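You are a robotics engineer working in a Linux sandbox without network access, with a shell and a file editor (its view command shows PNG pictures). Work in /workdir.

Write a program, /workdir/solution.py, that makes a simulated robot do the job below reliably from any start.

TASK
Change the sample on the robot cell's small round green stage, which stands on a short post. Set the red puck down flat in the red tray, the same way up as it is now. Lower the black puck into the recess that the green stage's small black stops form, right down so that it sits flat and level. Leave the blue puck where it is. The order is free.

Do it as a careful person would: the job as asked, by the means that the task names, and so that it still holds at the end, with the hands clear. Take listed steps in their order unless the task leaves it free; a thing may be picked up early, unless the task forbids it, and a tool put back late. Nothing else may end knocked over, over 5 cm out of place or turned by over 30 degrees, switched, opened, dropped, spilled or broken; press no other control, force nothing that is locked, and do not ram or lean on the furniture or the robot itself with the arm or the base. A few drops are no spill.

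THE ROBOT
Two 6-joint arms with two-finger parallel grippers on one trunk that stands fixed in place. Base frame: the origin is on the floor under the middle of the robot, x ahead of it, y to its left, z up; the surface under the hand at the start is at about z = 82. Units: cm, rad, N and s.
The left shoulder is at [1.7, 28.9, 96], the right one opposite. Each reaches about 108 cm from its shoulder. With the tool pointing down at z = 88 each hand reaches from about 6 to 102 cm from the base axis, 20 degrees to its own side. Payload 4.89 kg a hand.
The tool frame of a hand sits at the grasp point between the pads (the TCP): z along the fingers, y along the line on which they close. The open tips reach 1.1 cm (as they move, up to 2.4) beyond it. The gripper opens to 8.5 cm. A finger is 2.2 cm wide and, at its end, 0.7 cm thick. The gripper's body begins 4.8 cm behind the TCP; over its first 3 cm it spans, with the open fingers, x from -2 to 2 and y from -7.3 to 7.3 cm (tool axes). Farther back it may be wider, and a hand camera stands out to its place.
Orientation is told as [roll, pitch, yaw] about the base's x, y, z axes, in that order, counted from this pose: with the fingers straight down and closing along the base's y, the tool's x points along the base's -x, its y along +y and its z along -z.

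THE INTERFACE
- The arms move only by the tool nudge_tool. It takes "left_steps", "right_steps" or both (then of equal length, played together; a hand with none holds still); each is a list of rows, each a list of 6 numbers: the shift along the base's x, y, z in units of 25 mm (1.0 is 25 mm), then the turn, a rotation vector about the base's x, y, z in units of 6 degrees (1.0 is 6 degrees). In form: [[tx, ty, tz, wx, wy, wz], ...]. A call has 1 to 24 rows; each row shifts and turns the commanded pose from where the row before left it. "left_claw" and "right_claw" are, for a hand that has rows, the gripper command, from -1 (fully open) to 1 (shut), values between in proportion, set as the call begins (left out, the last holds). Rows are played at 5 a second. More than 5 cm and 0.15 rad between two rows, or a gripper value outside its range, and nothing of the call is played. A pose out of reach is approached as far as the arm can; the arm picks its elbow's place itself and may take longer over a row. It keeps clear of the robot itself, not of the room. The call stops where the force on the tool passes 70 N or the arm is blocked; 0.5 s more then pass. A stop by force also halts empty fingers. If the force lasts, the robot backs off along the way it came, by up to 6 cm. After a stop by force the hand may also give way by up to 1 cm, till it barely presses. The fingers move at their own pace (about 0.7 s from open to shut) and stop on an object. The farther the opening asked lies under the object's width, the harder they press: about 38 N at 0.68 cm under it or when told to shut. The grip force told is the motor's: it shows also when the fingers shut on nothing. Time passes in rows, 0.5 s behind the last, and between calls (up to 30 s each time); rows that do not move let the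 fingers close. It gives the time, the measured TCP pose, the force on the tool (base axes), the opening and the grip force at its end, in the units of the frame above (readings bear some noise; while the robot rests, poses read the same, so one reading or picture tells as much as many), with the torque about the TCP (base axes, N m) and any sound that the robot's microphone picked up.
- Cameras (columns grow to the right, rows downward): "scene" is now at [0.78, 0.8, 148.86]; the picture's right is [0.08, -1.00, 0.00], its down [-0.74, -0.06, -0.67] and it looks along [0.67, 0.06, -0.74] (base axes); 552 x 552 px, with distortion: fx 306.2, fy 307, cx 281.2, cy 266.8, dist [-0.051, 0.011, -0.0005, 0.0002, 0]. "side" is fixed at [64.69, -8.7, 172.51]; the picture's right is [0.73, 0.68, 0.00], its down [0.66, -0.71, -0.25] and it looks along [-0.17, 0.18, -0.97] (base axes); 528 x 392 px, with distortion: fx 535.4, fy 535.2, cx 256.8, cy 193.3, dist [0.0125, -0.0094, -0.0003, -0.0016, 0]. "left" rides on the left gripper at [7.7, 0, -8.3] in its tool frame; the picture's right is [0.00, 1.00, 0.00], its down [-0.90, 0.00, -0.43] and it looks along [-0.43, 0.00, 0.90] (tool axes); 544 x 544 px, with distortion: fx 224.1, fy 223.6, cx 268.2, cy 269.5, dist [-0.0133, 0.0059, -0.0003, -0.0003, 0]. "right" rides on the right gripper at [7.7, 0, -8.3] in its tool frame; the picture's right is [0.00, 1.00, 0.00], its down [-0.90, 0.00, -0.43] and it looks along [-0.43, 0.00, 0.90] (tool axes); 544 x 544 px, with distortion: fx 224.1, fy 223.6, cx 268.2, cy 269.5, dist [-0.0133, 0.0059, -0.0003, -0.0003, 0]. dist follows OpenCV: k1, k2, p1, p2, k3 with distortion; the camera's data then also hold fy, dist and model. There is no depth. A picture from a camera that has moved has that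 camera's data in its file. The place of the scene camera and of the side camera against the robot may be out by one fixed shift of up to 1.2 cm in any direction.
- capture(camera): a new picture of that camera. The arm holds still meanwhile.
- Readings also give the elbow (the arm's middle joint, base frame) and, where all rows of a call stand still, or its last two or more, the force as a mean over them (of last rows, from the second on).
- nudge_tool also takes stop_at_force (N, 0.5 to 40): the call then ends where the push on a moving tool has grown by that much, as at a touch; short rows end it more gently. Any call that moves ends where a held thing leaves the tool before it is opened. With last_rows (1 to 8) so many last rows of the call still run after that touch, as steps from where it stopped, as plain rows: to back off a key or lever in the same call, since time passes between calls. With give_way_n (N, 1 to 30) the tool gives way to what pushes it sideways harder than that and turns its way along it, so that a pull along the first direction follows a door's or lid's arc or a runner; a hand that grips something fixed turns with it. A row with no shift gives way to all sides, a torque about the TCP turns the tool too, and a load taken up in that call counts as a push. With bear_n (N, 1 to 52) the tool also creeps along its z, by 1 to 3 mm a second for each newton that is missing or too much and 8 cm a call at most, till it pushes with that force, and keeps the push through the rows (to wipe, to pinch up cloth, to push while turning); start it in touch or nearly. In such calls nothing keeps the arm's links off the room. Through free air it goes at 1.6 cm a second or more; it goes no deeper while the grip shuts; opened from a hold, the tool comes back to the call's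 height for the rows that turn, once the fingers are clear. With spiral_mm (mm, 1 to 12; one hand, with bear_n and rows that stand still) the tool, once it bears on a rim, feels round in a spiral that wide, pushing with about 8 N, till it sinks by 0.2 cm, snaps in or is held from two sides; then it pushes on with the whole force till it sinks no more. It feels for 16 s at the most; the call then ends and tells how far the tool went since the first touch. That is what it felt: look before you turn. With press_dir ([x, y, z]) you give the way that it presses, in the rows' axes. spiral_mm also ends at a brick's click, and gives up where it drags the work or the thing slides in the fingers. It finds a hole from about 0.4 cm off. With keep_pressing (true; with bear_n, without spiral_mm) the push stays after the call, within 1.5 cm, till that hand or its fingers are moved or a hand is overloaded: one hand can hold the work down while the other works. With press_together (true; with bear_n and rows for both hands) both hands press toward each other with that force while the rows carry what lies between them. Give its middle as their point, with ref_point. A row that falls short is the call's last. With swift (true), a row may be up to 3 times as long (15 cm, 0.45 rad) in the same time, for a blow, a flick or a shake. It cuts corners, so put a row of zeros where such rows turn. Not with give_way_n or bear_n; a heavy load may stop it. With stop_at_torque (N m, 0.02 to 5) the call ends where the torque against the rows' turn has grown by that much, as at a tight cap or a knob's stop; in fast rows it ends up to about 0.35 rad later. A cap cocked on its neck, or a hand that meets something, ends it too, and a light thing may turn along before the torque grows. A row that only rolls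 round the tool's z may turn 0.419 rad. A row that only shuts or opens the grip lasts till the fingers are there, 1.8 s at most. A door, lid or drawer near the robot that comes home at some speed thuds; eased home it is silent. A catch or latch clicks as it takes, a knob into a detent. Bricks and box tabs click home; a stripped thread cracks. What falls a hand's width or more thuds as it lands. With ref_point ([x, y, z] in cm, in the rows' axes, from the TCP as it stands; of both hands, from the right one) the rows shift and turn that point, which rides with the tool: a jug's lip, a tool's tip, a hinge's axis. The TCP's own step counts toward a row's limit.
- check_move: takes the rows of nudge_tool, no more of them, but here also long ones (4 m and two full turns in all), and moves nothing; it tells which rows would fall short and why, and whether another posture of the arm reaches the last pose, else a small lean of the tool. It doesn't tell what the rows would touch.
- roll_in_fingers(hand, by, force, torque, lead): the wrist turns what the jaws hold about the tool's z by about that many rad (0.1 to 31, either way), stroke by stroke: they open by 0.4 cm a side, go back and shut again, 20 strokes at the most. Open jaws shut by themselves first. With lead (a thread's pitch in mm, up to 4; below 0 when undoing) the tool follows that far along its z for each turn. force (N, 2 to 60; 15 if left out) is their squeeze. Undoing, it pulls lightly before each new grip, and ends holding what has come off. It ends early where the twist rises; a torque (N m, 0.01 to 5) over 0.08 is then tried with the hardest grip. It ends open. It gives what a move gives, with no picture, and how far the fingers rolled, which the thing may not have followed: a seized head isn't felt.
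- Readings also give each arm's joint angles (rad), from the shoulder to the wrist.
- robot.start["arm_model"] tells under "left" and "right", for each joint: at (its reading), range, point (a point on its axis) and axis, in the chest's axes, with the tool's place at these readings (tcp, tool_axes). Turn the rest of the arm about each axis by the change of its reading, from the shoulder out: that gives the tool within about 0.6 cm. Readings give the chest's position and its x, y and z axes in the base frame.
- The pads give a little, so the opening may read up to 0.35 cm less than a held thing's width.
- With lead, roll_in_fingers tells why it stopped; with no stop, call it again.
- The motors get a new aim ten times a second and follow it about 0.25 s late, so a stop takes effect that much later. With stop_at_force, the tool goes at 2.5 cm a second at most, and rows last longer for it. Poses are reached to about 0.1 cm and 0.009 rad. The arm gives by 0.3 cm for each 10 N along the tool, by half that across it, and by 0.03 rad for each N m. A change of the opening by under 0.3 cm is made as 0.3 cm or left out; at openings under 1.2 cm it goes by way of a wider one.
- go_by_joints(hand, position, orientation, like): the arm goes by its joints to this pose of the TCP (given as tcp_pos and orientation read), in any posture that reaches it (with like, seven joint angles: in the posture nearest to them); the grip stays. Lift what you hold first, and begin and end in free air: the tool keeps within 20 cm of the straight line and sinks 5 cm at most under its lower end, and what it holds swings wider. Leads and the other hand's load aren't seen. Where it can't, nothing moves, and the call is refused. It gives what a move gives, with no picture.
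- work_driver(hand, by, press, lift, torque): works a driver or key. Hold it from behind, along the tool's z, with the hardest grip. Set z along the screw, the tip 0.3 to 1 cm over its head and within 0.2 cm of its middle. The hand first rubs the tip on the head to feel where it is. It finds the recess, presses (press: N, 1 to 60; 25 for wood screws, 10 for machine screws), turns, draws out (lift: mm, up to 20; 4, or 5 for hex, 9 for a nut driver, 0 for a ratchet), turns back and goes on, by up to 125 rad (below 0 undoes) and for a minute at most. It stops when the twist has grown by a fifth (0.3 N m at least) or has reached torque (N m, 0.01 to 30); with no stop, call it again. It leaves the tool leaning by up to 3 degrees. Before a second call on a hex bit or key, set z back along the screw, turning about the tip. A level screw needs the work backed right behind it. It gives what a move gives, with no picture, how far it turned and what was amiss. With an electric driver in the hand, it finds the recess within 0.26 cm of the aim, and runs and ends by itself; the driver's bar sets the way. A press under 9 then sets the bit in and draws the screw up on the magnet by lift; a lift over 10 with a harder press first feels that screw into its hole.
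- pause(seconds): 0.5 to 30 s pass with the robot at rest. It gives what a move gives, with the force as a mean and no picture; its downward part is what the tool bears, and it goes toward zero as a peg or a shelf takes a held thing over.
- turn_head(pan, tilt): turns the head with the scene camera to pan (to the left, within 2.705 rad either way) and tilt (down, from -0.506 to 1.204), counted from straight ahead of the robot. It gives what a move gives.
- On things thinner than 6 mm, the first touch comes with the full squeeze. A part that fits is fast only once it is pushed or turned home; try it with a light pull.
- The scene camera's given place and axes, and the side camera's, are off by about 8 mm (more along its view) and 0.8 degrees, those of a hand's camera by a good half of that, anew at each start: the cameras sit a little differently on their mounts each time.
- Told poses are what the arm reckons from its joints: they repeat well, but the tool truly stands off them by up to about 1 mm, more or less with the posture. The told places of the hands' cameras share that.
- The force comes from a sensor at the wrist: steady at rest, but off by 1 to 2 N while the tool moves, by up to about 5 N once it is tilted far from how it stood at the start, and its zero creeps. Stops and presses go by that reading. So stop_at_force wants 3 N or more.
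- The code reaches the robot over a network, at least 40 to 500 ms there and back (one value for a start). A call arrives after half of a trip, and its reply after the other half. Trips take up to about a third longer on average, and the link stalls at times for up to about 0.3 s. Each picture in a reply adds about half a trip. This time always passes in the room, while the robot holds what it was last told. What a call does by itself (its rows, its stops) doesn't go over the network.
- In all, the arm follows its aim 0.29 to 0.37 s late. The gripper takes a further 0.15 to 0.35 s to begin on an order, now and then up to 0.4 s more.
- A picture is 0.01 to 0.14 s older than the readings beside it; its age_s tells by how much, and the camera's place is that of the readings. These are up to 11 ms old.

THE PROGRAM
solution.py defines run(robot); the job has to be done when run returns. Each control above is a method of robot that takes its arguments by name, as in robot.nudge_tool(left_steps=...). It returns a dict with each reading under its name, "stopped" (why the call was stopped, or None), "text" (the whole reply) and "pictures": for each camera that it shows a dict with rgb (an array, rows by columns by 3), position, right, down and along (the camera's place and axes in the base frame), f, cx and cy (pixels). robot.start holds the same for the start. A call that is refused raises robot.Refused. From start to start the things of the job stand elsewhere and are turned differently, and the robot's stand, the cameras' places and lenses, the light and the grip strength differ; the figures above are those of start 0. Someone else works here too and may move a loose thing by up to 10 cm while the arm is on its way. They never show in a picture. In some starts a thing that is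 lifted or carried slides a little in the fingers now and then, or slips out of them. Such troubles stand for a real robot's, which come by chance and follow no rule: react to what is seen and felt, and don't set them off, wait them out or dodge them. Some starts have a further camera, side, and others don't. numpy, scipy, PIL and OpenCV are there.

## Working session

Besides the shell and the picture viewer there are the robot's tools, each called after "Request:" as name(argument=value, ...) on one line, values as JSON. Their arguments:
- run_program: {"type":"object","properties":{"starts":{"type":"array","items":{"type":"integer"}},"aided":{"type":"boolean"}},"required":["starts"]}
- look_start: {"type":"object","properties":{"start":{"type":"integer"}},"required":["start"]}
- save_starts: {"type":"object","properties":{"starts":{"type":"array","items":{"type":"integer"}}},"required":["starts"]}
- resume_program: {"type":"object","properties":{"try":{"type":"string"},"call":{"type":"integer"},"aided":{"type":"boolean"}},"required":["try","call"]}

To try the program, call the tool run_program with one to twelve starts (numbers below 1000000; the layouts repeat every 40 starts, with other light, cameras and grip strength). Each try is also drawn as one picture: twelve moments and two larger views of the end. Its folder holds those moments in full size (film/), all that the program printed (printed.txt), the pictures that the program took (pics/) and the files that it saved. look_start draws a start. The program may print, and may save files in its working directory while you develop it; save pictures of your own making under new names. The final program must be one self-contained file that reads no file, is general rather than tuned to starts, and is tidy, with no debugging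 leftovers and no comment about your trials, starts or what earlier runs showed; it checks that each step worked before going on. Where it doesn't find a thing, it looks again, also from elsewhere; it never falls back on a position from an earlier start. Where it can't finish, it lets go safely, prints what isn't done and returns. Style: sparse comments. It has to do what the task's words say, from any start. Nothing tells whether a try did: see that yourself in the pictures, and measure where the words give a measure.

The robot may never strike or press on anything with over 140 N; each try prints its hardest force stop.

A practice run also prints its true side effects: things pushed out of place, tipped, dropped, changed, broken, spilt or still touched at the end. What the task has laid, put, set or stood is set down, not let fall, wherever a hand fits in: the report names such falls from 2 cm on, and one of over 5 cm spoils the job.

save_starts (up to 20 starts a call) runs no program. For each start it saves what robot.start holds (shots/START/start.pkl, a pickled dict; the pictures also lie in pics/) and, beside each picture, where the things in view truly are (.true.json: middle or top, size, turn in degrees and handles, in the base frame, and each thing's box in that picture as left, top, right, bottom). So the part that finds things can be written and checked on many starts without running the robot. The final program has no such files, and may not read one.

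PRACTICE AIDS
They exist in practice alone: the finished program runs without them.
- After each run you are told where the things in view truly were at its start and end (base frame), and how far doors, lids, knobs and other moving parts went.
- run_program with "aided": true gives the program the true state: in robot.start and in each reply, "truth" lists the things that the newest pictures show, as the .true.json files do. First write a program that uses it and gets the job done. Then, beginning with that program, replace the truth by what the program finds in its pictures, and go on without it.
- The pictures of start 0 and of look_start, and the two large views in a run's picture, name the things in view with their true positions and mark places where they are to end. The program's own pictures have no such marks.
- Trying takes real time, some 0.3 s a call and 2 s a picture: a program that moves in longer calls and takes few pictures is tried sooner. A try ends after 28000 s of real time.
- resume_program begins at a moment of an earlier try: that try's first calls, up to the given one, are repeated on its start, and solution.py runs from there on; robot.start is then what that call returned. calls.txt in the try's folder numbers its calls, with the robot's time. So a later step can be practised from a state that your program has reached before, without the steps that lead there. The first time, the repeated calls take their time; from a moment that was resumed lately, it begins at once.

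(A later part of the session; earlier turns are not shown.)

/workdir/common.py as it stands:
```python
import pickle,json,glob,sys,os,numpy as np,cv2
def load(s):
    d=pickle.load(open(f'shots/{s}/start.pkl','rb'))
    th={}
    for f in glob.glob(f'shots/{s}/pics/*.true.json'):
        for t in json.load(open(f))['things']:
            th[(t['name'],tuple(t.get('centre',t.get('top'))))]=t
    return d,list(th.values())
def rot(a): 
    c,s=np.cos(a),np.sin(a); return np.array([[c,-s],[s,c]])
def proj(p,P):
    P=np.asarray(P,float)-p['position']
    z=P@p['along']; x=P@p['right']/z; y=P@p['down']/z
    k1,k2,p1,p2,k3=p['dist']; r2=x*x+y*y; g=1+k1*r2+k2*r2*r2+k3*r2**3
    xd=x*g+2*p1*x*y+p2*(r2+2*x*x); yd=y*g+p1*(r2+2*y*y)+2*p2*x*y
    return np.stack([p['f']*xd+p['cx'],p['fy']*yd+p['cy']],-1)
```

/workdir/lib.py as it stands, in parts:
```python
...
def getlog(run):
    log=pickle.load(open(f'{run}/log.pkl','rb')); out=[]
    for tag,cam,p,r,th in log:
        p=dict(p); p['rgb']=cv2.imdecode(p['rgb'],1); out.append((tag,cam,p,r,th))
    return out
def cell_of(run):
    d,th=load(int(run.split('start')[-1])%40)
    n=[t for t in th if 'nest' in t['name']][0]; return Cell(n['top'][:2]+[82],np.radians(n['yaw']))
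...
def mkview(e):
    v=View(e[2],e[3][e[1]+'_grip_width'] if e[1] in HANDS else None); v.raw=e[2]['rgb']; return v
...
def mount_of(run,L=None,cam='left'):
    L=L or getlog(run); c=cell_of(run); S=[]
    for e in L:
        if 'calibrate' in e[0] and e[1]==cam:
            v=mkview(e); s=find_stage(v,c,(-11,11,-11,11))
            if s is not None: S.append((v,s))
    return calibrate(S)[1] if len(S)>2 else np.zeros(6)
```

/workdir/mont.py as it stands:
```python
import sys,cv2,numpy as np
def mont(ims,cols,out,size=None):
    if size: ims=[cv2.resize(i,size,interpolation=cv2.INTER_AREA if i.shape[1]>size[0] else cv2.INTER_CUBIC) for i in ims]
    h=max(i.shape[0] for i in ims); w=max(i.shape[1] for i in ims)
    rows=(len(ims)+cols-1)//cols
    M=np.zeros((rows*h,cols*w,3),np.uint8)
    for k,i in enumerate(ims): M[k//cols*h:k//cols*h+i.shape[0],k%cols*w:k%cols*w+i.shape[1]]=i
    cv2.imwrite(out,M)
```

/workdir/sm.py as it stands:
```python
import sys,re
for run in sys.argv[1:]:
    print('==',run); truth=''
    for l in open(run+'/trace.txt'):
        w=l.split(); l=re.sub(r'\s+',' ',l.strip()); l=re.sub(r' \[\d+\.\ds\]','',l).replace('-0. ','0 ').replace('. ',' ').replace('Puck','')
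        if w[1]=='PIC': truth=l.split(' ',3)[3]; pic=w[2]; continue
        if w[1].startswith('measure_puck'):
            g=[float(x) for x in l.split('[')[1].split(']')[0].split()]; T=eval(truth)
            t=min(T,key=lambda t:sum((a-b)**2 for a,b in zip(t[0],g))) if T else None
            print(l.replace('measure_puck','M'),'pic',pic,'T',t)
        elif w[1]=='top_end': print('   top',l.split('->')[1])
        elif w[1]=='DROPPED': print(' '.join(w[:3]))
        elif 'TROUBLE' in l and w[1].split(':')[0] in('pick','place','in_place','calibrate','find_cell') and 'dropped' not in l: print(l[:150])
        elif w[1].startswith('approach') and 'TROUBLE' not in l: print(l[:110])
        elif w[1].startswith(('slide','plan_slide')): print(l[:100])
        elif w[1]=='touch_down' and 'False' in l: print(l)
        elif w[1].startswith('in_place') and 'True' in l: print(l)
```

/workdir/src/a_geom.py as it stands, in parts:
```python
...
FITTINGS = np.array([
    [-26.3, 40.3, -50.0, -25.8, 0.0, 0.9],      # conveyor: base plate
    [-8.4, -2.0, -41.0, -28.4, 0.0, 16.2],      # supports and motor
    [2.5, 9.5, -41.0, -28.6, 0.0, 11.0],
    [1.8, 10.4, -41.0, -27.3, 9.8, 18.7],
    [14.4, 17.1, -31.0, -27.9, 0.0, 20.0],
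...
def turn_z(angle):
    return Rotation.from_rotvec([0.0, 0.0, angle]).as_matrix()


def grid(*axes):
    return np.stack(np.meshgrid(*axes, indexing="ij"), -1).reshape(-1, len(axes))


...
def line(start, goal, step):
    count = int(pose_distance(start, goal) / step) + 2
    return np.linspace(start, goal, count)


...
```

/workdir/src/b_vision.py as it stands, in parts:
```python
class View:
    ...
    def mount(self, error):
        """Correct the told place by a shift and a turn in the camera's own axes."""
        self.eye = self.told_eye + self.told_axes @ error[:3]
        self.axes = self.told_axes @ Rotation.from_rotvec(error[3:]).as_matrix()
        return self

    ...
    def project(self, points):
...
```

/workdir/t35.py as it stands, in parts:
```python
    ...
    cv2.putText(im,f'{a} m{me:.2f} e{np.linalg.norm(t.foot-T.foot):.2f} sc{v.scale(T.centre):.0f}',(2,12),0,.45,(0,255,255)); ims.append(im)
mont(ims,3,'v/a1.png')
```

Request:
run_program(starts=[212,213,214,215,216,217,218,219,220,221,222,223], aided=true)

```text
start 212: the program ran to its end; ended at 233 s after 108 calls; force stops 0; side effects: none; picture: runs/029_start212/film.png
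truly, at the start (base frame, cm): round workpiece middle [78.0, -3.6, 91.2], turned 4.0 degrees; reject tray top [73.3, -18.9, 82.4], turned 94.0 degrees; round workpiece middle [88.8, -10.5, 83.2], turned -131.0 degrees; first cell pick-up nest top [78.0, -3.6, 90.0], turned 4.0 degrees; reject tray middle [73.3, -18.9, 83.2], turned 94.0 degrees; first cell emergency stop middle [37.2, -5.8, 78.8], slid to 0.0 (shut 0.0, open 1.0); first cell master button middle [43.5, -5.4, 76.5], slid to -0.0 (shut 0.0, open 0.4); first cell motors button middle [40.2, 8.2, 76.5], slid to -0.0 (shut 0.0, open 0.4)
truly, at the end (base frame, cm): round workpiece middle [73.4, -19.0, 83.6], turned 74.0 degrees; reject tray top [73.3, -18.9, 82.4], turned 94.0 degrees; round workpiece middle [78.1, -3.6, 91.2], turned -126.0 degrees; first cell pick-up nest top [78.0, -3.6, 90.0], turned 4.0 degrees
truly, parts that move: first cell emergency stop slides from 0 (shut) to 10 (open) mm: 0 at the start, 0 to 0 on the way, 0 at the end; first cell master button slides from 0 (shut) to 4 (open) mm: -0 at the start, -0 to -0 on the way, -0 at the end; first cell motors button slides from 0 (shut) to 4 (open) mm: -0 at the start, -0 to -0 on the way, -0 at the end; first robot wrist turns from -100 (shut) to 30 (open) degrees: 0 at the start, 0 to 0 on the way, 0 at the end; first robot turret turns from -70 (shut) to 70 (open) degrees: 0 at the start, 0 to 0 on the way, 0 at the end; first cell teach button slides from 0 (shut) to 4 (open) mm: -0 at the start, -0 to -0 on the way, -0 at the end
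The red puck sits flat in the red tray.
The black puck sits flat in the recess of the stage.

start 213: the program ran to its end; ended at 350 s after 137 calls; force stops 0; side effects: cell1 piece tipped; picture: runs/029_start213/film.png
truly, at the start (base frame, cm): round workpiece middle [73.7, 16.2, 91.2], turned 3.0 degrees; reject tray top [68.6, 1.1, 82.4], turned 93.0 degrees; round workpiece middle [90.6, -6.0, 83.2], turned -36.0 degrees; first cell pick-up nest top [73.7, 16.2, 90.0], turned 3.0 degrees; reject tray middle [68.6, 1.1, 83.2], turned 93.0 degrees; first cell teach button middle [36.4, 23.4, 76.5], slid to -0.0 (shut 0.0, open 0.4); first cell motors button middle [36.1, 28.9, 76.5], slid to -0.0 (shut 0.0, open 0.4); first cell master button middle [39.1, 15.3, 76.5], slid to -0.0 (shut 0.0, open 0.4); first cell emergency stop middle [32.8, 14.9, 78.8], slid to 0.0 (shut 0.0, open 1.0); first cell start button middle [28.4, 23.0, 76.5], slid to -0.0 (shut 0.0, open 0.4); first cell home button middle [28.1, 28.5, 76.5], slid to -0.0 (shut 0.0, open 0.4); first cell jog plus button middle [27.8, 34.0, 76.5], slid to -0.0 (shut 0.0, open 0.4); first cell jog minus button middle [27.6, 39.0, 76.5], slid to -0.0 (shut 0.0, open 0.4); round workpiece middle [84.1, 0.3, 83.2], turned 28.0 degrees
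truly, at the end (base frame, cm): round workpiece middle [53.7, 13.7, 84.0], turned -20.0 degrees; reject tray top [68.6, 1.0, 82.4], turned 93.0 degrees; round workpiece middle [73.7, 16.3, 91.2], turned -37.0 degrees; first cell pick-up nest top [73.7, 16.2, 90.0], turned 3.0 degrees
truly, parts that move: first cell teach button slides from 0 (shut) to 4 (open) mm: -0 at the start, -0 to -0 on the way, -0 at the end; first cell motors button slides from 0 (shut) to 4 (open) mm: -0 at the start, -0 to -0 on the way, -0 at the end; first cell master button slides from 0 (shut) to 4 (open) mm: -0 at the start, -0 to -0 on the way, -0 at the end; first cell emergency stop slides from 0 (shut) to 10 (open) mm: 0 at the start, 0 to 0 on the way, 0 at the end; first cell start button slides from 0 (shut) to 4 (open) mm: -0 at the start, -0 to -0 on the way, -0 at the end; first cell home button slides from 0 (shut) to 4 (open) mm: -0 at the start, -0 to -0 on the way, -0 at the end; first cell jog plus button slides from 0 (shut) to 4 (open) mm: -0 at the start, -0 to -0 on the way, -0 at the end; first cell jog minus button slides from 0 (shut) to 4 (open) mm: -0 at the start, -0 to -0 on the way, -0 at the end
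Starting over with the red puck: the left hand did not arrive: stopped in row 4 (left hand): the held thing left the tool.
Starting over with the red puck: no hand can get at the red puck.
Starting over with the red puck: no hand can get at the red puck.
Starting over with the red puck: no hand can get at the red puck.
Not done: the red puck is not in the red tray.
The black puck sits flat in the recess of the stage.

start 214: the program ran to its end; ended at 141 s after 75 calls; force stops 0; side effects: none; picture: runs/029_start214/film.png
truly, at the start (base frame, cm): round workpiece middle [72.3, 1.2, 91.2], turned -2.0 degrees; reject tray top [65.8, -13.4, 82.4], turned 88.0 degrees; round workpiece middle [82.0, -22.8, 83.2], turned -49.0 degrees; first cell pick-up nest top [72.3, 1.2, 90.0], turned -2.0 degrees; first cell motors button middle [36.1, 17.3, 76.5], slid to -0.0 (shut 0.0, open 0.4); first cell teach button middle [35.9, 11.8, 76.5], slid to -0.0 (shut 0.0, open 0.4); first cell master button middle [37.8, 3.4, 76.5], slid to -0.0 (shut 0.0, open 0.4); first cell emergency stop middle [31.5, 3.7, 78.8], slid to 0.0 (shut 0.0, open 1.0); first robot wrist middle [84.5, 22.3, 143.0], turned to 0.0 degrees (shut -100.0, open 30.0); reject tray middle [65.8, -13.4, 83.2], turned 88.0 degrees; first cell home button middle [28.1, 17.7, 76.5], slid to -0.0 (shut 0.0, open 0.4); first cell start button middle [27.9, 12.2, 76.5], slid to -0.0 (shut 0.0, open 0.4); first cell jog plus button middle [28.3, 23.2, 76.5], slid to -0.0 (shut 0.0, open 0.4)
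truly, at the end (base frame, cm): round workpiece middle [65.9, -13.4, 83.6], turned -43.0 degrees; reject tray top [65.8, -13.4, 82.4], turned 88.0 degrees; round workpiece middle [72.3, 1.3, 91.2], turned -29.0 degrees; first cell pick-up nest top [72.3, 1.2, 90.0], turned -2.0 degrees
truly, parts that move: first cell motors button slides from 0 (shut) to 4 (open) mm: -0 at the start, -0 to -0 on the way, -0 at the end; first cell teach button slides from 0 (shut) to 4 (open) mm: -0 at the start, -0 to -0 on the way, -0 at the end; first cell master button slides from 0 (shut) to 4 (open) mm: -0 at the start, -0 to -0 on the way, -0 at the end; first cell emergency stop slides from 0 (shut) to 10 (open) mm: 0 at the start, 0 to 0 on the way, 0 at the end; first robot wrist turns from -100 (shut) to 30 (open) degrees: 0 at the start, 0 to 0 on the way, 0 at the end; first cell home button slides from 0 (shut) to 4 (open) mm: -0 at the start, -0 to -0 on the way, -0 at the end; first cell start button slides from 0 (shut) to 4 (open) mm: -0 at the start, -0 to -0 on the way, -0 at the end; first cell jog plus button slides from 0 (shut) to 4 (open) mm: -0 at the start, -0 to -0 on the way, -0 at the end
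The red puck sits flat in the red tray.
The black puck sits flat in the recess of the stage.

start 215: the program ran to its end; ended at 193 s after 90 calls; force stops 0; side effects: none; picture: runs/029_start215/film.png
truly, at the start (base frame, cm): round workpiece middle [76.8, 5.0, 91.2], turned 6.0 degrees; reject tray top [72.7, -10.5, 82.4], turned 96.0 degrees; round workpiece middle [91.2, -0.1, 83.2], turned -160.0 degrees; first cell pick-up nest top [76.8, 5.0, 90.0], turned 6.0 degrees; first robot wrist middle [85.6, 27.7, 143.0], turned to 0.0 degrees (shut -100.0, open 30.0); reject tray middle [72.7, -10.5, 83.2], turned 96.0 degrees
truly, at the end (base frame, cm): round workpiece middle [72.6, -10.5, 83.6], turned 89.0 degrees; reject tray top [72.7, -10.5, 82.4], turned 96.0 degrees; round workpiece middle [76.9, 5.0, 91.2], turned -159.0 degrees; first cell pick-up nest top [76.8, 5.0, 90.0], turned 6.0 degrees
truly, parts that move: first robot wrist turns from -100 (shut) to 30 (open) degrees: 0 at the start, 0 to 0 on the way, 0 at the end; first robot turret turns from -70 (shut) to 70 (open) degrees: 0 at the start, 0 to 0 on the way, 0 at the end; first cell master button slides from 0 (shut) to 4 (open) mm: -0 at the start, -0 to -0 on the way, -0 at the end; first cell teach button slides from 0 (shut) to 4 (open) mm: -0 at the start, -0 to -0 on the way, -0 at the end; first cell emergency stop slides from 0 (shut) to 10 (open) mm: 0 at the start, 0 to 0 on the way, 0 at the end; first cell motors button slides from 0 (shut) to 4 (open) mm: -0 at the start, -0 to -0 on the way, -0 at the end; first cell jog plus button slides from 0 (shut) to 4 (open) mm: -0 at the start, -0 to -0 on the way, -0 at the end; first cell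 home button slides from 0 (shut) to 4 (open) mm: -0 at the start, -0 to -0 on the way, -0 at the end
Starting over with the black puck: the fingers missed the black puck.
The red puck sits flat in the red tray.
The black puck sits flat in the recess of the stage.

start 216: the program ran to its end; ended at 152 s after 81 calls; force stops 0; side effects: none; picture: runs/029_start216/film.png
truly, at the start (base frame, cm): round workpiece middle [73.5, 9.8, 91.2], turned 6.0 degrees; reject tray top [69.2, -5.6, 82.4], turned 96.0 degrees; round workpiece middle [81.9, 1.0, 83.2], turned 98.0 degrees; first cell pick-up nest top [73.5, 9.8, 90.0], turned 6.0 degrees; first cell motors button middle [35.3, 20.5, 76.5], slid to -0.0 (shut 0.0, open 0.4); first robot wrist middle [82.5, 32.5, 143.0], turned to 0.0 degrees (shut -100.0, open 30.0); first cell teach button middle [35.9, 15.0, 76.5], slid to -0.0 (shut 0.0, open 0.4); first cell master button middle [39.0, 7.0, 76.5], slid to -0.0 (shut 0.0, open 0.4); first cell emergency stop middle [32.8, 6.4, 78.8], slid to 0.0 (shut 0.0, open 1.0)
truly, at the end (base frame, cm): round workpiece middle [69.1, -5.6, 83.6], turned -35.0 degrees; reject tray top [69.2, -5.6, 82.4], turned 96.0 degrees; round workpiece middle [73.5, 9.8, 91.2], turned 102.0 degrees; first cell pick-up nest top [73.5, 9.8, 90.0], turned 6.0 degrees
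truly, parts that move: first cell motors button slides from 0 (shut) to 4 (open) mm: -0 at the start, -0 to -0 on the way, -0 at the end; first robot wrist turns from -100 (shut) to 30 (open) degrees: 0 at the start, 0 to 0 on the way, 0 at the end; first cell teach button slides from 0 (shut) to 4 (open) mm: -0 at the start, -0 to -0 on the way, -0 at the end; first cell master button slides from 0 (shut) to 4 (open) mm: -0 at the start, -0 to -0 on the way, -0 at the end; first cell emergency stop slides from 0 (shut) to 10 (open) mm: 0 at the start, 0 to 0 on the way, 0 at the end; first robot turret turns from -70 (shut) to 70 (open) degrees: 0 at the start, 0 to 0 on the way, 0 at the end; first cell home button slides from 0 (shut) to 4 (open) mm: -0 at the start, -0 to -0 on the way, -0 at the end; first cell jog plus button slides from 0 (shut) to 4 (open) mm: -0 at the start, -0 to -0 on the way, -0 at the end
The red puck sits flat in the red tray.
The black puck sits flat in the recess of the stage.

start 217: the program ran to its end; ended at 142 s after 75 calls; force stops 0; side effects: none; picture: runs/029_start217/film.png
truly, at the start (base frame, cm): round workpiece middle [69.6, -10.1, 91.2], turned -5.0 degrees; reject tray top [62.5, -24.5, 82.4], turned 85.0 degrees; round workpiece middle [73.5, -18.7, 83.2], turned 109.0 degrees; first cell pick-up nest top [69.6, -10.1, 90.0], turned -5.0 degrees; reject tray middle [62.5, -24.5, 83.2], turned 85.0 degrees; round workpiece middle [77.8, -27.3, 83.2], turned 20.0 degrees; first cell motors button middle [34.0, 7.3, 76.5], slid to -0.0 (shut 0.0, open 0.4); first cell teach button middle [33.5, 1.9, 76.5], slid to -0.0 (shut 0.0, open 0.4); first robot wrist middle [82.5, 10.5,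 143.0], turned to 0.0 degrees (shut -100.0, open 30.0)
truly, at the end (base frame, cm): round workpiece middle [62.6, -24.6, 83.6], turned 76.0 degrees; reject tray top [62.5, -24.5, 82.4], turned 85.0 degrees; round workpiece middle [69.5, -10.2, 91.2], turned 108.0 degrees; first cell pick-up nest top [69.6, -10.1, 90.0], turned -5.0 degrees
truly, parts that move: first cell motors button slides from 0 (shut) to 4 (open) mm: -0 at the start, -0 to -0 on the way, -0 at the end; first cell teach button slides from 0 (shut) to 4 (open) mm: -0 at the start, -0 to -0 on the way, -0 at the end; first robot wrist turns from -100 (shut) to 30 (open) degrees: 0 at the start, 0 to 0 on the way, 0 at the end; first robot turret turns from -70 (shut) to 70 (open) degrees: 0 at the start, 0 to 0 on the way, 0 at the end; first cell master button slides from 0 (shut) to 4 (open) mm: -0 at the start, -0 to -0 on the way, -0 at the end; first cell emergency stop slides from 0 (shut) to 10 (open) mm: 0 at the start, 0 to 0 on the way, 0 at the end; first cell jog plus button slides from 0 (shut) to 4 (open) mm: -0 at the start, -0 to -0 on the way, -0 at the end; first cell jog minus button slides from 0 (shut) to 4 (open) mm: -0 at the start, -0 to -0 on the way, -0 at the end
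The red puck sits flat in the red tray.
The black puck sits flat in the recess of the stage.

start 218: the program ran to its end; ended at 279 s after 124 calls; force stops 0; side effects: none; picture: runs/029_start218/film.png
truly, at the start (base frame, cm): round workpiece middle [76.3, -1.9, 91.2], turned 3.0 degrees; reject tray top [71.3, -17.1, 82.4], turned 93.0 degrees; round workpiece middle [84.9, -11.1, 83.2], turned -60.0 degrees; first cell pick-up nest top [76.3, -1.9, 90.0], turned 3.0 degrees; reject tray middle [71.3, -17.1, 83.2], turned 93.0 degrees; first robot wrist middle [86.2, 20.3, 143.0], turned to 0.0 degrees (shut -100.0, open 30.0)
truly, at the end (base frame, cm): round workpiece middle [71.4, -17.2, 83.6], turned 85.0 degrees; reject tray top [71.3, -17.1, 82.4], turned 93.0 degrees; round workpiece middle [76.2, -1.9, 91.2], turned -64.0 degrees; first cell pick-up nest top [76.3, -1.9, 90.0], turned 3.0 degrees
truly, parts that move: first robot wrist turns from -100 (shut) to 30 (open) degrees: 0 at the start, 0 to 0 on the way, 0 at the end; first robot turret turns from -70 (shut) to 70 (open) degrees: 0 at the start, 0 to 0 on the way, 0 at the end; first cell master button slides from 0 (shut) to 4 (open) mm: -0 at the start, -0 to -0 on the way, -0 at the end; first cell teach button slides from 0 (shut) to 4 (open) mm: -0 at the start, -0 to -0 on the way, -0 at the end; first cell emergency stop slides from 0 (shut) to 10 (open) mm: 0 at the start, 0 to 0 on the way, 0 at the end; first cell motors button slides from 0 (shut) to 4 (open) mm: -0 at the start, -0 to -0 on the way, -0 at the end
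Starting over with the black puck: the fingers missed the black puck.
The red puck sits flat in the red tray.
The black puck sits flat in the recess of the stage.

start 219: the program ran to its end; ended at 140 s after 75 calls; force stops 0; side effects: none; picture: runs/029_start219/film.png
truly, at the start (base frame, cm): round workpiece middle [73.7, -4.6, 91.2], turned -5.0 degrees; reject tray top [66.5, -18.9, 82.4], turned 85.0 degrees; round workpiece middle [74.5, -27.5, 83.2], turned 37.0 degrees; first cell pick-up nest top [73.7, -4.6, 90.0], turned -5.0 degrees; first cell motors button middle [38.2, 13.1, 76.5], slid to -0.0 (shut 0.0, open 0.4); first cell teach button middle [37.7, 7.6, 76.5], slid to -0.0 (shut 0.0, open 0.4); reject tray middle [66.5, -18.9, 83.2], turned 85.0 degrees; first cell master button middle [39.3, -0.8, 76.5], slid to -0.0 (shut 0.0, open 0.4); first cell emergency stop middle [33.0, -0.3, 78.8], slid to 0.0 (shut 0.0, open 1.0); first cell home button middle [30.2, 13.8, 76.5], slid to -0.0 (shut 0.0, open 0.4); first cell jog plus button middle [30.7, 19.3, 76.5], slid to -0.0 (shut 0.0, open 0.4); first robot wrist middle [86.8, 15.9, 143.0], turned to 0.0 degrees (shut -100.0, open 30.0); first cell jog minus button middle [31.1, 24.3, 76.5], slid to -0.0 (shut 0.0, open 0.4); first cell start button middle [29.7, 8.3, 76.5], slid to -0.0 (shut 0.0, open 0.4)
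truly, at the end (base frame, cm): round workpiece middle [66.4, -18.9, 83.6], turned -45.0 degrees; reject tray top [66.5, -18.9, 82.4], turned 85.0 degrees; round workpiece middle [73.6, -4.6, 91.2], turned 38.0 degrees; first cell pick-up nest top [73.7, -4.6, 90.0], turned -5.0 degrees
truly, parts that move: first cell motors button slides from 0 (shut) to 4 (open) mm: -0 at the start, -0 to -0 on the way, -0 at the end; first cell teach button slides from 0 (shut) to 4 (open) mm: -0 at the start, -0 to -0 on the way, -0 at the end; first cell master button slides from 0 (shut) to 4 (open) mm: -0 at the start, -0 to -0 on the way, -0 at the end; first cell emergency stop slides from 0 (shut) to 10 (open) mm: 0 at the start, 0 to 0 on the way, 0 at the end; first cell home button slides from 0 (shut) to 4 (open) mm: -0 at the start, -0 to -0 on the way, -0 at the end; first cell jog plus button slides from 0 (shut) to 4 (open) mm: -0 at the start, -0 to -0 on the way, -0 at the end; first robot wrist turns from -100 (shut) to 30 (open) degrees: 0 at the start, 0 to 0 on the way, 0 at the end; first cell jog minus button slides from 0 (shut) to 4 (open) mm: -0 at the start, -0 to -0 on the way, -0 at the end
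The red puck sits flat in the red tray.
The black puck sits flat in the recess of the stage.

start 220: the program ran to its end; ended at 156 s after 78 calls; force stops 0; side effects: none; picture: runs/029_start220/film.png
truly, at the start (base frame, cm): round workpiece middle [70.3, -2.7, 91.2], turned -4.0 degrees; reject tray top [63.4, -17.2, 82.4], turned 86.0 degrees; round workpiece middle [71.8, -15.3, 83.2], turned -100.0 degrees; first cell pick-up nest top [70.3, -2.7, 90.0], turned -4.0 degrees; reject tray middle [63.4, -17.2, 83.2], turned 86.0 degrees; round workpiece middle [78.8, -19.8, 83.2], turned 21.0 degrees; first cell motors button middle [34.6, 14.4, 76.5], slid to -0.0 (shut 0.0, open 0.4); first cell teach button middle [34.2, 8.9, 76.5], slid to -0.0 (shut 0.0, open 0.4); first cell master button middle [35.9, 0.5, 76.5], slid to -0.0 (shut 0.0, open 0.4); first cell emergency stop middle [29.6, 0.9, 78.8], slid to 0.0 (shut 0.0, open 1.0); first robot wrist middle [83.1, 18.0, 143.0], turned to 0.0 degrees (shut -100.0, open 30.0); first cell home button middle [26.6, 15.0, 76.5], slid to -0.0 (shut 0.0, open 0.4); first cell jog plus button middle [27.0, 20.4, 76.5], slid to -0.0 (shut 0.0, open 0.4); first cell start button middle [26.2, 9.5, 76.5], slid to -0.0 (shut 0.0, open 0.4)
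truly, at the end (base frame, cm): round workpiece middle [62.9, -14.5, 83.6], turned -45.0 degrees; reject tray top [63.4, -17.2, 82.4], turned 86.0 degrees; round workpiece middle [70.4, -2.7, 91.2], turned -100.0 degrees; first cell pick-up nest top [70.3, -2.7, 90.0], turned -4.0 degrees
truly, parts that move: first cell motors button slides from 0 (shut) to 4 (open) mm: -0 at the start, -0 to -0 on the way, -0 at the end; first cell teach button slides from 0 (shut) to 4 (open) mm: -0 at the start, -0 to -0 on the way, -0 at the end; first cell master button slides from 0 (shut) to 4 (open) mm: -0 at the start, -0 to -0 on the way, -0 at the end; first cell emergency stop slides from 0 (shut) to 10 (open) mm: 0 at the start, 0 to 0 on the way, 0 at the end; first robot wrist turns from -100 (shut) to 30 (open) degrees: 0 at the start, 0 to 0 on the way, 0 at the end; first cell home button slides from 0 (shut) to 4 (open) mm: -0 at the start, -0 to -0 on the way, -0 at the end; first cell jog plus button slides from 0 (shut) to 4 (open) mm: -0 at the start, -0 to -0 on the way, -0 at the end; first cell start button slides from 0 (shut) to 4 (open) mm: -0 at the start, -0 to -0 on the way, -0 at the end
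The red puck sits flat in the red tray.
The black puck sits flat in the recess of the stage.

start 221: the program ran to its end; ended at 217 s after 99 calls; force stops 0; side effects: none; picture: runs/029_start221/film.png
truly, at the start (base frame, cm): round workpiece middle [67.9, -1.9, 91.2], turned -1.0 degrees; reject tray top [61.6, -16.7, 82.4], turned 89.0 degrees; round workpiece middle [74.3, -9.5, 83.2], turned -63.0 degrees; first cell pick-up nest top [67.9, -1.9, 90.0], turned -1.0 degrees; reject tray middle [61.6, -16.7, 83.2], turned 89.0 degrees; round workpiece middle [77.1, -18.5, 83.2], turned 24.0 degrees; first robot wrist middle [79.6, 19.4, 143.0], turned to 0.0 degrees (shut -100.0, open 30.0); first cell motors button middle [31.3, 13.6, 76.5], slid to -0.0 (shut 0.0, open 0.4); first cell teach button middle [31.2, 8.1, 76.5], slid to -0.0 (shut 0.0, open 0.4); first cell master button middle [33.3, -0.3, 76.5], slid to -0.0 (shut 0.0, open 0.4)
truly, at the end (base frame, cm): round workpiece middle [61.7, -16.8, 83.6], turned -1.0 degrees; reject tray top [61.6, -16.7, 82.4], turned 89.0 degrees; round workpiece middle [67.8, -1.8, 91.2], turned -71.0 degrees; first cell pick-up nest top [67.9, -1.9, 90.0], turned -1.0 degrees
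truly, parts that move: first robot wrist turns from -100 (shut) to 30 (open) degrees: 0 at the start, 0 to 0 on the way, 0 at the end; first cell motors button slides from 0 (shut) to 4 (open) mm: -0 at the start, -0 to -0 on the way, -0 at the end; first cell teach button slides from 0 (shut) to 4 (open) mm: -0 at the start, -0 to -0 on the way, -0 at the end; first cell master button slides from 0 (shut) to 4 (open) mm: -0 at the start, -0 to -0 on the way, -0 at the end; first cell emergency stop slides from 0 (shut) to 10 (open) mm: 0 at the start, 0 to 0 on the way, 0 at the end; first robot turret turns from -70 (shut) to 70 (open) degrees: 0 at the start, 0 to 0 on the way, 0 at the end
Starting over with the black puck: the left hand did not arrive: stopped in row 5 (left hand): the held thing left the tool.
The red puck sits flat in the red tray.
The black puck sits flat in the recess of the stage.

start 222: the program ran to its end; ended at 139 s after 74 calls; force stops 0; side effects: none; picture: runs/029_start222/film.png
truly, at the start (base frame, cm): round workpiece middle [68.5, 14.5, 91.2], turned -5.0 degrees; reject tray top [61.4, 0.1, 82.4], turned 85.0 degrees; round workpiece middle [79.2, 6.7, 83.2], turned 87.0 degrees; first cell pick-up nest top [68.5, 14.5, 90.0], turned -5.0 degrees; first robot wrist middle [81.5, 35.1, 143.0], turned to 0.0 degrees (shut -100.0, open 30.0); reject tray middle [61.4, 0.1, 83.2], turned 85.0 degrees; first cell motors button middle [32.9, 32.0, 76.5], slid to -0.0 (shut 0.0, open 0.4)
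truly, at the end (base frame, cm): round workpiece middle [61.5, 0.1, 83.6], turned -91.0 degrees; reject tray top [61.4, 0.1, 82.4], turned 85.0 degrees; round workpiece middle [68.5, 14.4, 91.2], turned 83.0 degrees; first cell pick-up nest top [68.5, 14.5, 90.0], turned -5.0 degrees
truly, parts that move: first robot wrist turns from -100 (shut) to 30 (open) degrees: 0 at the start, 0 to 0 on the way, 0 at the end; first cell motors button slides from 0 (shut) to 4 (open) mm: -0 at the start, -0 to -0 on the way, -0 at the end; first robot turret turns from -70 (shut) to 70 (open) degrees: 0 at the start, 0 to 0 on the way, 0 at the end; first cell master button slides from 0 (shut) to 4 (open) mm: -0 at the start, -0 to -0 on the way, -0 at the end; first cell teach button slides from 0 (shut) to 4 (open) mm: -0 at the start, -0 to -0 on the way, -0 at the end; first cell emergency stop slides from 0 (shut) to 10 (open) mm: 0 at the start, 0 to 0 on the way, 0 at the end
The red puck sits flat in the red tray.
The black puck sits flat in the recess of the stage.

start 223: the program ran to its end; ended at 167 s after 82 calls; force stops 0; side effects: none; picture: runs/029_start223/film.png
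truly, at the start (base frame, cm): round workpiece middle [70.7, -3.4, 91.2], turned -1.0 degrees; reject tray top [64.7, -18.2, 82.4], turned 89.0 degrees; round workpiece middle [77.7, -12.8, 83.2], turned -133.0 degrees; first cell pick-up nest top [70.7, -3.4, 90.0], turned -1.0 degrees; reject tray middle [64.7, -18.2, 83.2], turned 89.0 degrees; first robot wrist middle [82.2, 18.1, 143.0], turned to 0.0 degrees (shut -100.0, open 30.0); first cell motors button middle [34.0, 11.7, 76.5], slid to -0.0 (shut 0.0, open 0.4); first cell teach button middle [33.9, 6.2, 76.5], slid to -0.0 (shut 0.0, open 0.4); round workpiece middle [80.1, -19.9, 83.2], turned 24.0 degrees
truly, at the end (base frame, cm): round workpiece middle [64.5, -18.1, 83.6], turned 79.0 degrees; reject tray top [64.7, -18.2, 82.4], turned 89.0 degrees; round workpiece middle [70.8, -3.1, 91.2], turned -133.0 degrees; first cell pick-up nest top [70.7, -3.4, 90.0], turned -1.0 degrees
truly, parts that move: first robot wrist turns from -100 (shut) to 30 (open) degrees: 0 at the start, 0 to 0 on the way, 0 at the end; first cell motors button slides from 0 (shut) to 4 (open) mm: -0 at the start, -0 to -0 on the way, -0 at the end; first cell teach button slides from 0 (shut) to 4 (open) mm: -0 at the start, -0 to -0 on the way, -0 at the end; first robot turret turns from -70 (shut) to 70 (open) degrees: 0 at the start, 0 to 0 on the way, 0 at the end; first cell master button slides from 0 (shut) to 4 (open) mm: -0 at the start, -0 to -0 on the way, -0 at the end; first cell emergency stop slides from 0 (shut) to 10 (open) mm: 0 at the start, 0 to 0 on the way, 0 at the end
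The red puck sits flat in the red tray.
The black puck sits flat in the recess of the stage.
```

```bash
cd /workdir && python sm.py runs/029_start21[2358] runs/029_start22[013] | cut -c1-170; grep -c "leant" runs/029*/trace.txt | grep -v ":0"; grep -n "left the tool" -B8 runs/029_start213/trace.txt | cut -c1-200 | head -30
```

```text
== runs/029_start212
29.3 approach:red -> ([77.9 -3.49 93.3 -1.05 0.17], ([0.1 0 2.06],[-0.17 0 -0.98]))
67.9 M:red -> (([ 73.39 -19.06 83.65],[0 0 1.]), 0.73) pic 11 T ([73.4, -19.0, 83.6], 0)
67.9 in_place:red -> True
110.7 plan_slide:black -> ([ 91.86 -15.17 87.13 2.09 -0.3 ], [-1.53 1.29 0 ])
156.9 M:black -> (([ 90.64 -14.3 83.25],[0 0 1.]), 0.52) pic 20 T ([90.6, -14.2, 83.2], 0)
156.9 slide:black -> None
163.4 approach:black -> ([ 90.7 -14.03 85.29 -1.22 0.17], ([0.1 0 2.06],[-0.17 0 -0.98]))
196.9 M:black -> (([78.16 -3.77 91.25],[0 0 1.]), 0.36) pic 27 T ([78.1, -3.6, 91.2], 0)
196.9 in_place:black -> True
211.9 M:red -> (([ 73.47 -19.08 83.65],[0 0 1.]), 0.69) pic 30 T ([73.4, -19.0, 83.6], 0)
211.9 in_place:red -> True
225.0 M:black -> (([78.16 -3.75 91.25],[0 0 1.]), 0.44) pic 33 T ([78.1, -3.6, 91.2], 0)
225.0 in_place:black -> True
== runs/029_start213
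31.1 approach:red -> ([73.72 16.15 93.14 -2.09 0 ], ([0 0 1.89],[0 0 -1.]))
44.0 place TROUBLE the left hand did not arrive: stopped in row 4 (left hand): the held thing left the tool
79.7 M:red -> (([53.75 13.7 84 ],[0.35 0.94 0 ]), 0.57) pic 10 T ([53.7, 13.7, 84.0], 90)
   top  [-0.35 -0.94 0 ]
79.7 plan_slide:red -> None
79.7 pick:red TROUBLE no hand can get at the red puck
213.1 M:red -> (([53.73 13.69 84 ],[0.34 0.94 0 ]), 0.56) pic 31 T ([53.7, 13.7, 84.0], 90)
   top  [-0.34 -0.94 0 ]
213.1 plan_slide:red -> None
213.1 pick:red TROUBLE no hand can get at the red puck
265.3 M:red -> (([53.8 13.67 84 ],[0.37 0.93 0 ]), 0.61) pic 38 T ([53.7, 13.7, 84.0], 90)
   top  [-0.37 -0.93 0 ]
265.3 plan_slide:red -> None
265.3 pick:red TROUBLE no hand can get at the red puck
287.2 approach:black -> ([90.43 -5.72 85.38 -0.87 0.35], ([0.25 0 2.17],[-0.34 0 -0.94]))
328.6 M:black -> (([73.8 16.25 91.25],[0 0 1.]), 0.42) pic 45 T ([73.7, 16.3, 91.2], 0)
328.6 in_place:black -> True
341.5 M:black -> (([73.77 16.22 91.25],[0 0 1.]), 0.40) pic 48 T ([73.7, 16.3, 91.2], 0)
341.5 in_place:black -> True
== runs/029_start215
31.1 approach:red -> ([76.88 4.97 93.14 -1.22 0 ], ([0 0 1.89],[0 0 -1.]))
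73.4 M:red -> (([ 72.71 -10.43 83.65],[0 0 1.]), 0.63) pic 11 T ([72.6, -10.5, 83.6], 0)
73.4 in_place:red -> True
77.6 approach:black -> ([90.82 -0.25 85.38 0.35 0.35], ([0.25 0 2.17],[-0.34 0 -0.94]))
83.2 pick:black TROUBLE the fingers missed the black puck
107.9 approach:black -> ([84.02 -5.47 85.29 -0.52 0.17], ([0.1 0 2.06],[-0.17 0 -0.98]))
148.6 M:black -> (([76.99 5.03 91.25],[0 0 1.]), 0.45) pic 22 T ([76.9, 5.0, 91.2], 0)
148.6 in_place:black -> True
168.4 M:red -> (([ 72.71 -10.43 83.65],[0 0 1.]), 0.62) pic 25 T ([72.6, -10.5, 83.6], 0)
168.4 in_place:red -> True
183.9 M:black -> (([76.99 4.99 91.25],[0 0 1.]), 0.38) pic 28 T ([76.9, 5.0, 91.2], 0)
183.9 in_place:black -> True
== runs/029_start218
30.8 approach:red -> ([76.31 -1.95 93.13 -1.22 0 ], ([0 0 1.89],[0 0 -1.]))
67.5 M:red -> (([ 71.42 -17.14 83.65],[0 0 1.]), 0.66) pic 11 T ([71.4, -17.2, 83.6], 0)
67.5 in_place:red -> True
72.4 approach:black -> ([ 84.89 -10.55 85.37 -1.4 0.35], ([0.25 0 2.17],[-0.34 0 -0.94]))
77.8 pick:black TROUBLE the fingers missed the black puck
138.7 plan_slide:black -> ([ 90.4 -13.45 87.15 2.27 -0.4 ], [-0.11 2 0 ])
185.3 M:black -> (([ 90.28 -12.07 83.25],[0 0 1.]), 0.47) pic 23 T ([90.3, -12.1, 83.2], 0)
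185.3 slide:black -> None
190.0 approach:black -> ([ 90.09 -11.68 85.38 -1.05 0.35], ([0.25 0 2.17],[-0.34 0 -0.94]))
226.7 M:black -> (([76.19 -1.98 91.25],[0 0 1.]), 0.39) pic 30 T ([76.2, -1.9, 91.2], 0)
226.7 in_place:black -> True
254.6 M:red -> (([ 71.42 -17.17 83.65],[0 0 1.]), 0.61) pic 33 T ([71.4, -17.2, 83.6], 0)
254.6 in_place:red -> True
270.3 M:black -> (([76.22 -1.96 91.25],[0 0 1.]), 0.39) pic 36 T ([76.2, -1.9, 91.2], 0)
270.3 in_place:black -> True
== runs/029_start220
31.0 approach:red -> ([70.38 -2.81 93.14 -2.27 0 ], ([0 0 1.89],[0 0 -1.]))
68.7 M:red -> (([ 63.42 -17.42 83.65],[0 0 1.]), 0.62) pic 11 T ([63.3, -17.5, 83.6], 0)
68.7 in_place:red -> True
72.8 approach:black -> ([ 71.86 -15.2 85.14 0.17 0 ], ([0 0 1.89],[0 0 -1.]))
112.0 M:black -> (([70.43 -2.76 91.25],[0 0 1.]), 0.39) pic 18 T ([70.4, -2.7, 91.2], 0)
112.0 in_place:black -> True
130.7 M:red -> (([ 64.1 -18.28 82.84],[ 0.58 -0.2 0.79]), 0.11) pic 21 T ([62.9, -14.5, 83.6], 0)
130.7 in_place:red -> True
147.2 M:black -> (([70.43 -2.75 91.25],[0 0 1.]), 0.40) pic 24 T ([70.4, -2.7, 91.2], 0)
147.2 in_place:black -> True
== runs/029_start221
35.9 approach:red -> ([67.87 -1.98 93.14 0.17 0 ], ([0 0 1.89],[0 0 -1.]))
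78.7 M:red -> (([ 61.64 -16.8 83.65],[0 0 1.]), 0.68) pic 11 T ([61.7, -16.8, 83.6], 0)
78.7 in_place:red -> True
82.1 approach:black -> ([74.28 -9.53 85.14 1.4 0 ], ([0 0 1.89],[0 0 -1.]))
92.6 place TROUBLE the left hand did not arrive: stopped in row 5 (left hand): the held thing left the tool
118.4 M:black -> (([ 69.23 -11.55 83.25],[0 0 1.]), 0.50) pic 17 T ([69.3, -11.5, 83.2], 0)
   top  [0 0 1.]
125.4 approach:black -> ([ 69.53 -11.64 85.29 -0.35 -0.17], ([-0.1 0 2.06],[ 0.17 0 -0.98]))
162.8 M:black -> (([67.82 -1.9 91.25],[0 0 1.]), 0.43) pic 24 T ([67.8, -1.8, 91.2], 0)
   top  [0 0 1.]
162.8 in_place:black -> True
186.4 M:red -> (([ 61.61 -16.8 83.65],[0 0 1.]), 0.64) pic 27 T ([61.7, -16.8, 83.6], 0)
186.4 in_place:red -> True
204.8 M:black -> (([67.82 -1.9 91.25],[0 0 1.]), 0.45) pic 30 T ([67.8, -1.8, 91.2], 0)
   top  [0 0 1.]
204.8 in_place:black -> True
== runs/029_start223
30.8 approach:red -> ([70.67 -3.44 93.14 -1.22 0 ], ([0 0 1.89],[0 0 -1.]))
74.3 M:red -> (([ 64.57 -18.16 83.65],[0 0 1.]), 0.58) pic 11 T ([64.5, -18.1, 83.6], 0)
74.3 in_place:red -> True
78.1 approach:black -> ([ 77.94 -12.68 85.29 1.22 -0.17], ([-0.1 0 2.06],[ 0.17 0 -0.98]))
98.9 touch_down -> False
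122.0 M:black -> (([70.84 -3.18 91.25],[0 0 1.]), 0.32) pic 20 T ([70.8, -3.1, 91.2], 0)
122.0 in_place:black -> True
144.0 M:red -> (([ 64.56 -18.16 83.65],[0 0 1.]), 0.56) pic 23 T ([64.5, -18.1, 83.6], 0)
144.0 in_place:red -> True
158.6 M:black -> (([70.81 -3.07 91.25],[0 0 1.]), 0.43) pic 26 T ([70.8, -3.1, 91.2], 0)
158.6 in_place:black -> True
30-  31.1    anything_moved -> False [0.1s]
31-  31.1   approach:red -> ([73.72 16.15 93.14 -2.09  0.  ], Puck([0.   0.   1.89],[-0. -0. -1.])) [1.2s]
32-  35.1   . nudge l [73.74, 16.18, 93.16] [0.002, -0.003, -2.093] 5.52 0.1 [-0.3, -0.1, 0.1] 
33-  36.8   . nudge l [73.74, 16.18, 93.18] [0.002, -0.003, -2.093] 3.92 39.0 [-0.2, 0.2, 0.5] 
34-  39.7   . nudge l [73.73, 16.21, 98.2] [0.002, -0.003, -2.093] 3.92 39.0 [-0.2, 0.2, 0.0] 
35-  39.7  pick:red -> None [1.2s]
36-  39.7    plan:red -> 0.15 held [-0. -0. -1.] take [0. 0. 0. 0. 0. 0.] put [ 5.5  68.59  0.94 85.54 -2.79  0.  ] [0. 0. 1.] [0.6s]
37-  42.4    . nudge l [70.87, 3.86, 98.91] [-0.002, 0.281, -2.41] 3.92 39.2 [0.2, 0.1, -0.3] 
38:  44.0    . nudge l [69.25, 1.83, 92.92] [-0.002, 0.082, -2.684] 2.84 0.0 [0.2, 0.2, -0.2] ['heard: thud', 'stopped in row 4 (left hand): the held thing left the tool; the commanded pose is now the
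39:  44.0   carry TROUBLE the left hand did not arrive: stopped in row 4 (left hand): the held thing left the tool
40:  44.0  place TROUBLE the left hand did not arrive: stopped in row 4 (left hand): the held thing left the tool
```

View /workdir/runs/029_start213/film.png

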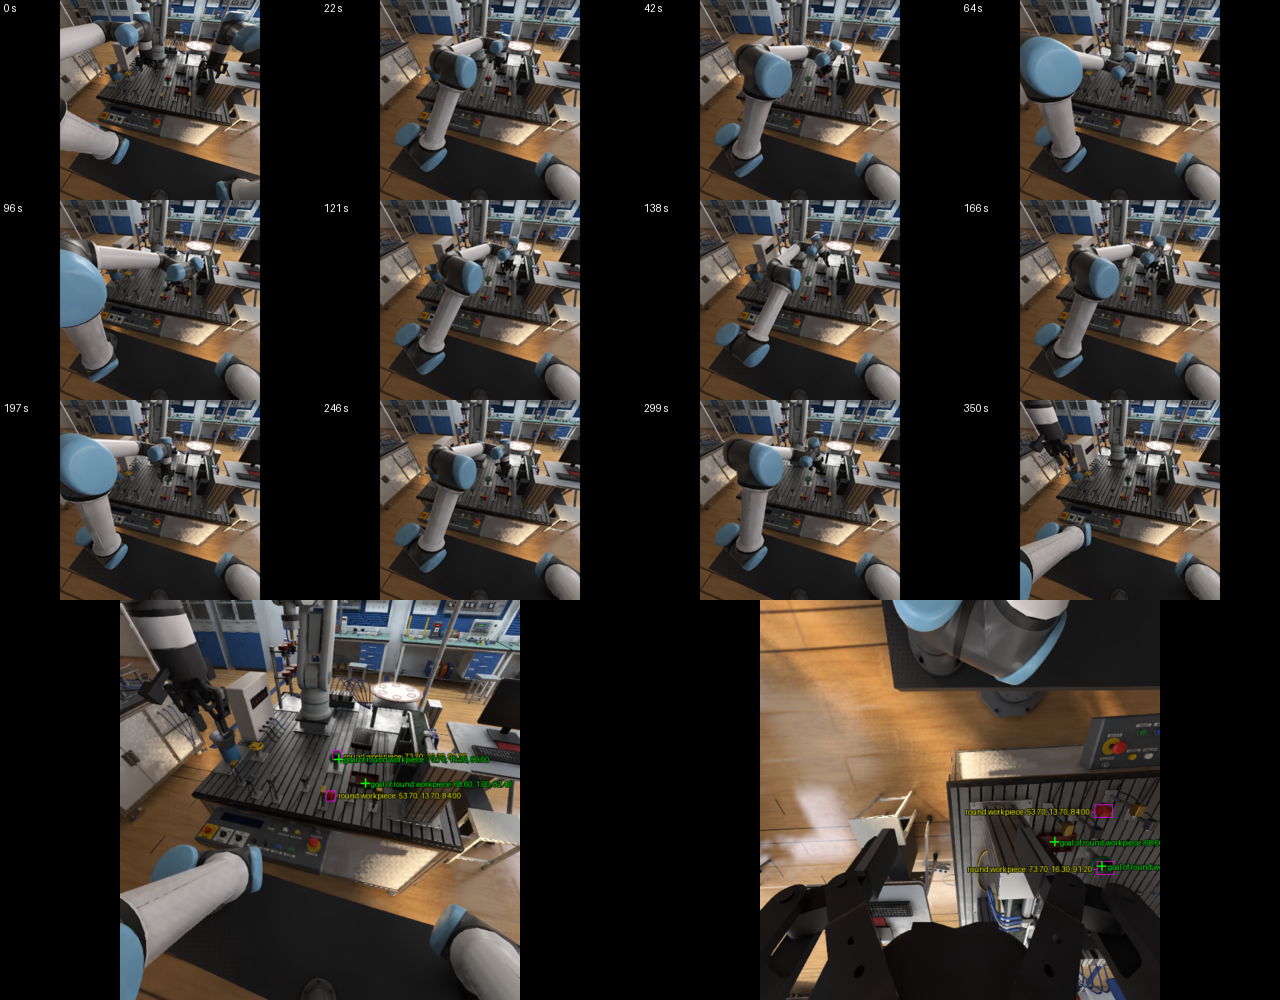

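```bash
cd /workdir && cat > t36.py <<'E'
from lib import *
run=glob.glob('runs/'+sys.argv[1])[0]; L=getlog(run); c=cell_of(run); ims=[]
for i in sys.argv[2:]:
    e=L[int(i)]; v=mkview(e).mount(mount_of(run,L,e[1])); im=np.ascontiguousarray(np.uint8(255*(v.raw[...,::-1]/255)**.7))
    for b in FITTINGS[11:16]:
        P=c.foot+grid(b[:2],b[2:4],b[4:])@turn_z(c.yaw).T
        if ((P-v.eye)@v.axes[:,2]).min()<2: continue
        Q=v.project(P).astype(int)
        for a in range(8):
            for k in (1,2,4):
                if not a&k: cv2.line(im,tuple(map(int,Q[a])),tuple(map(int,Q[a|k])),(0,255,255),1)
    cv2.putText(im,i,(2,12),0,.5,(0,255,255)); ims.append(im[:440])
mont(ims,3,'v/a1.png')
E
python t36.py 029_start213 6 7 8 9 10 30
```

```text
(no output)
```

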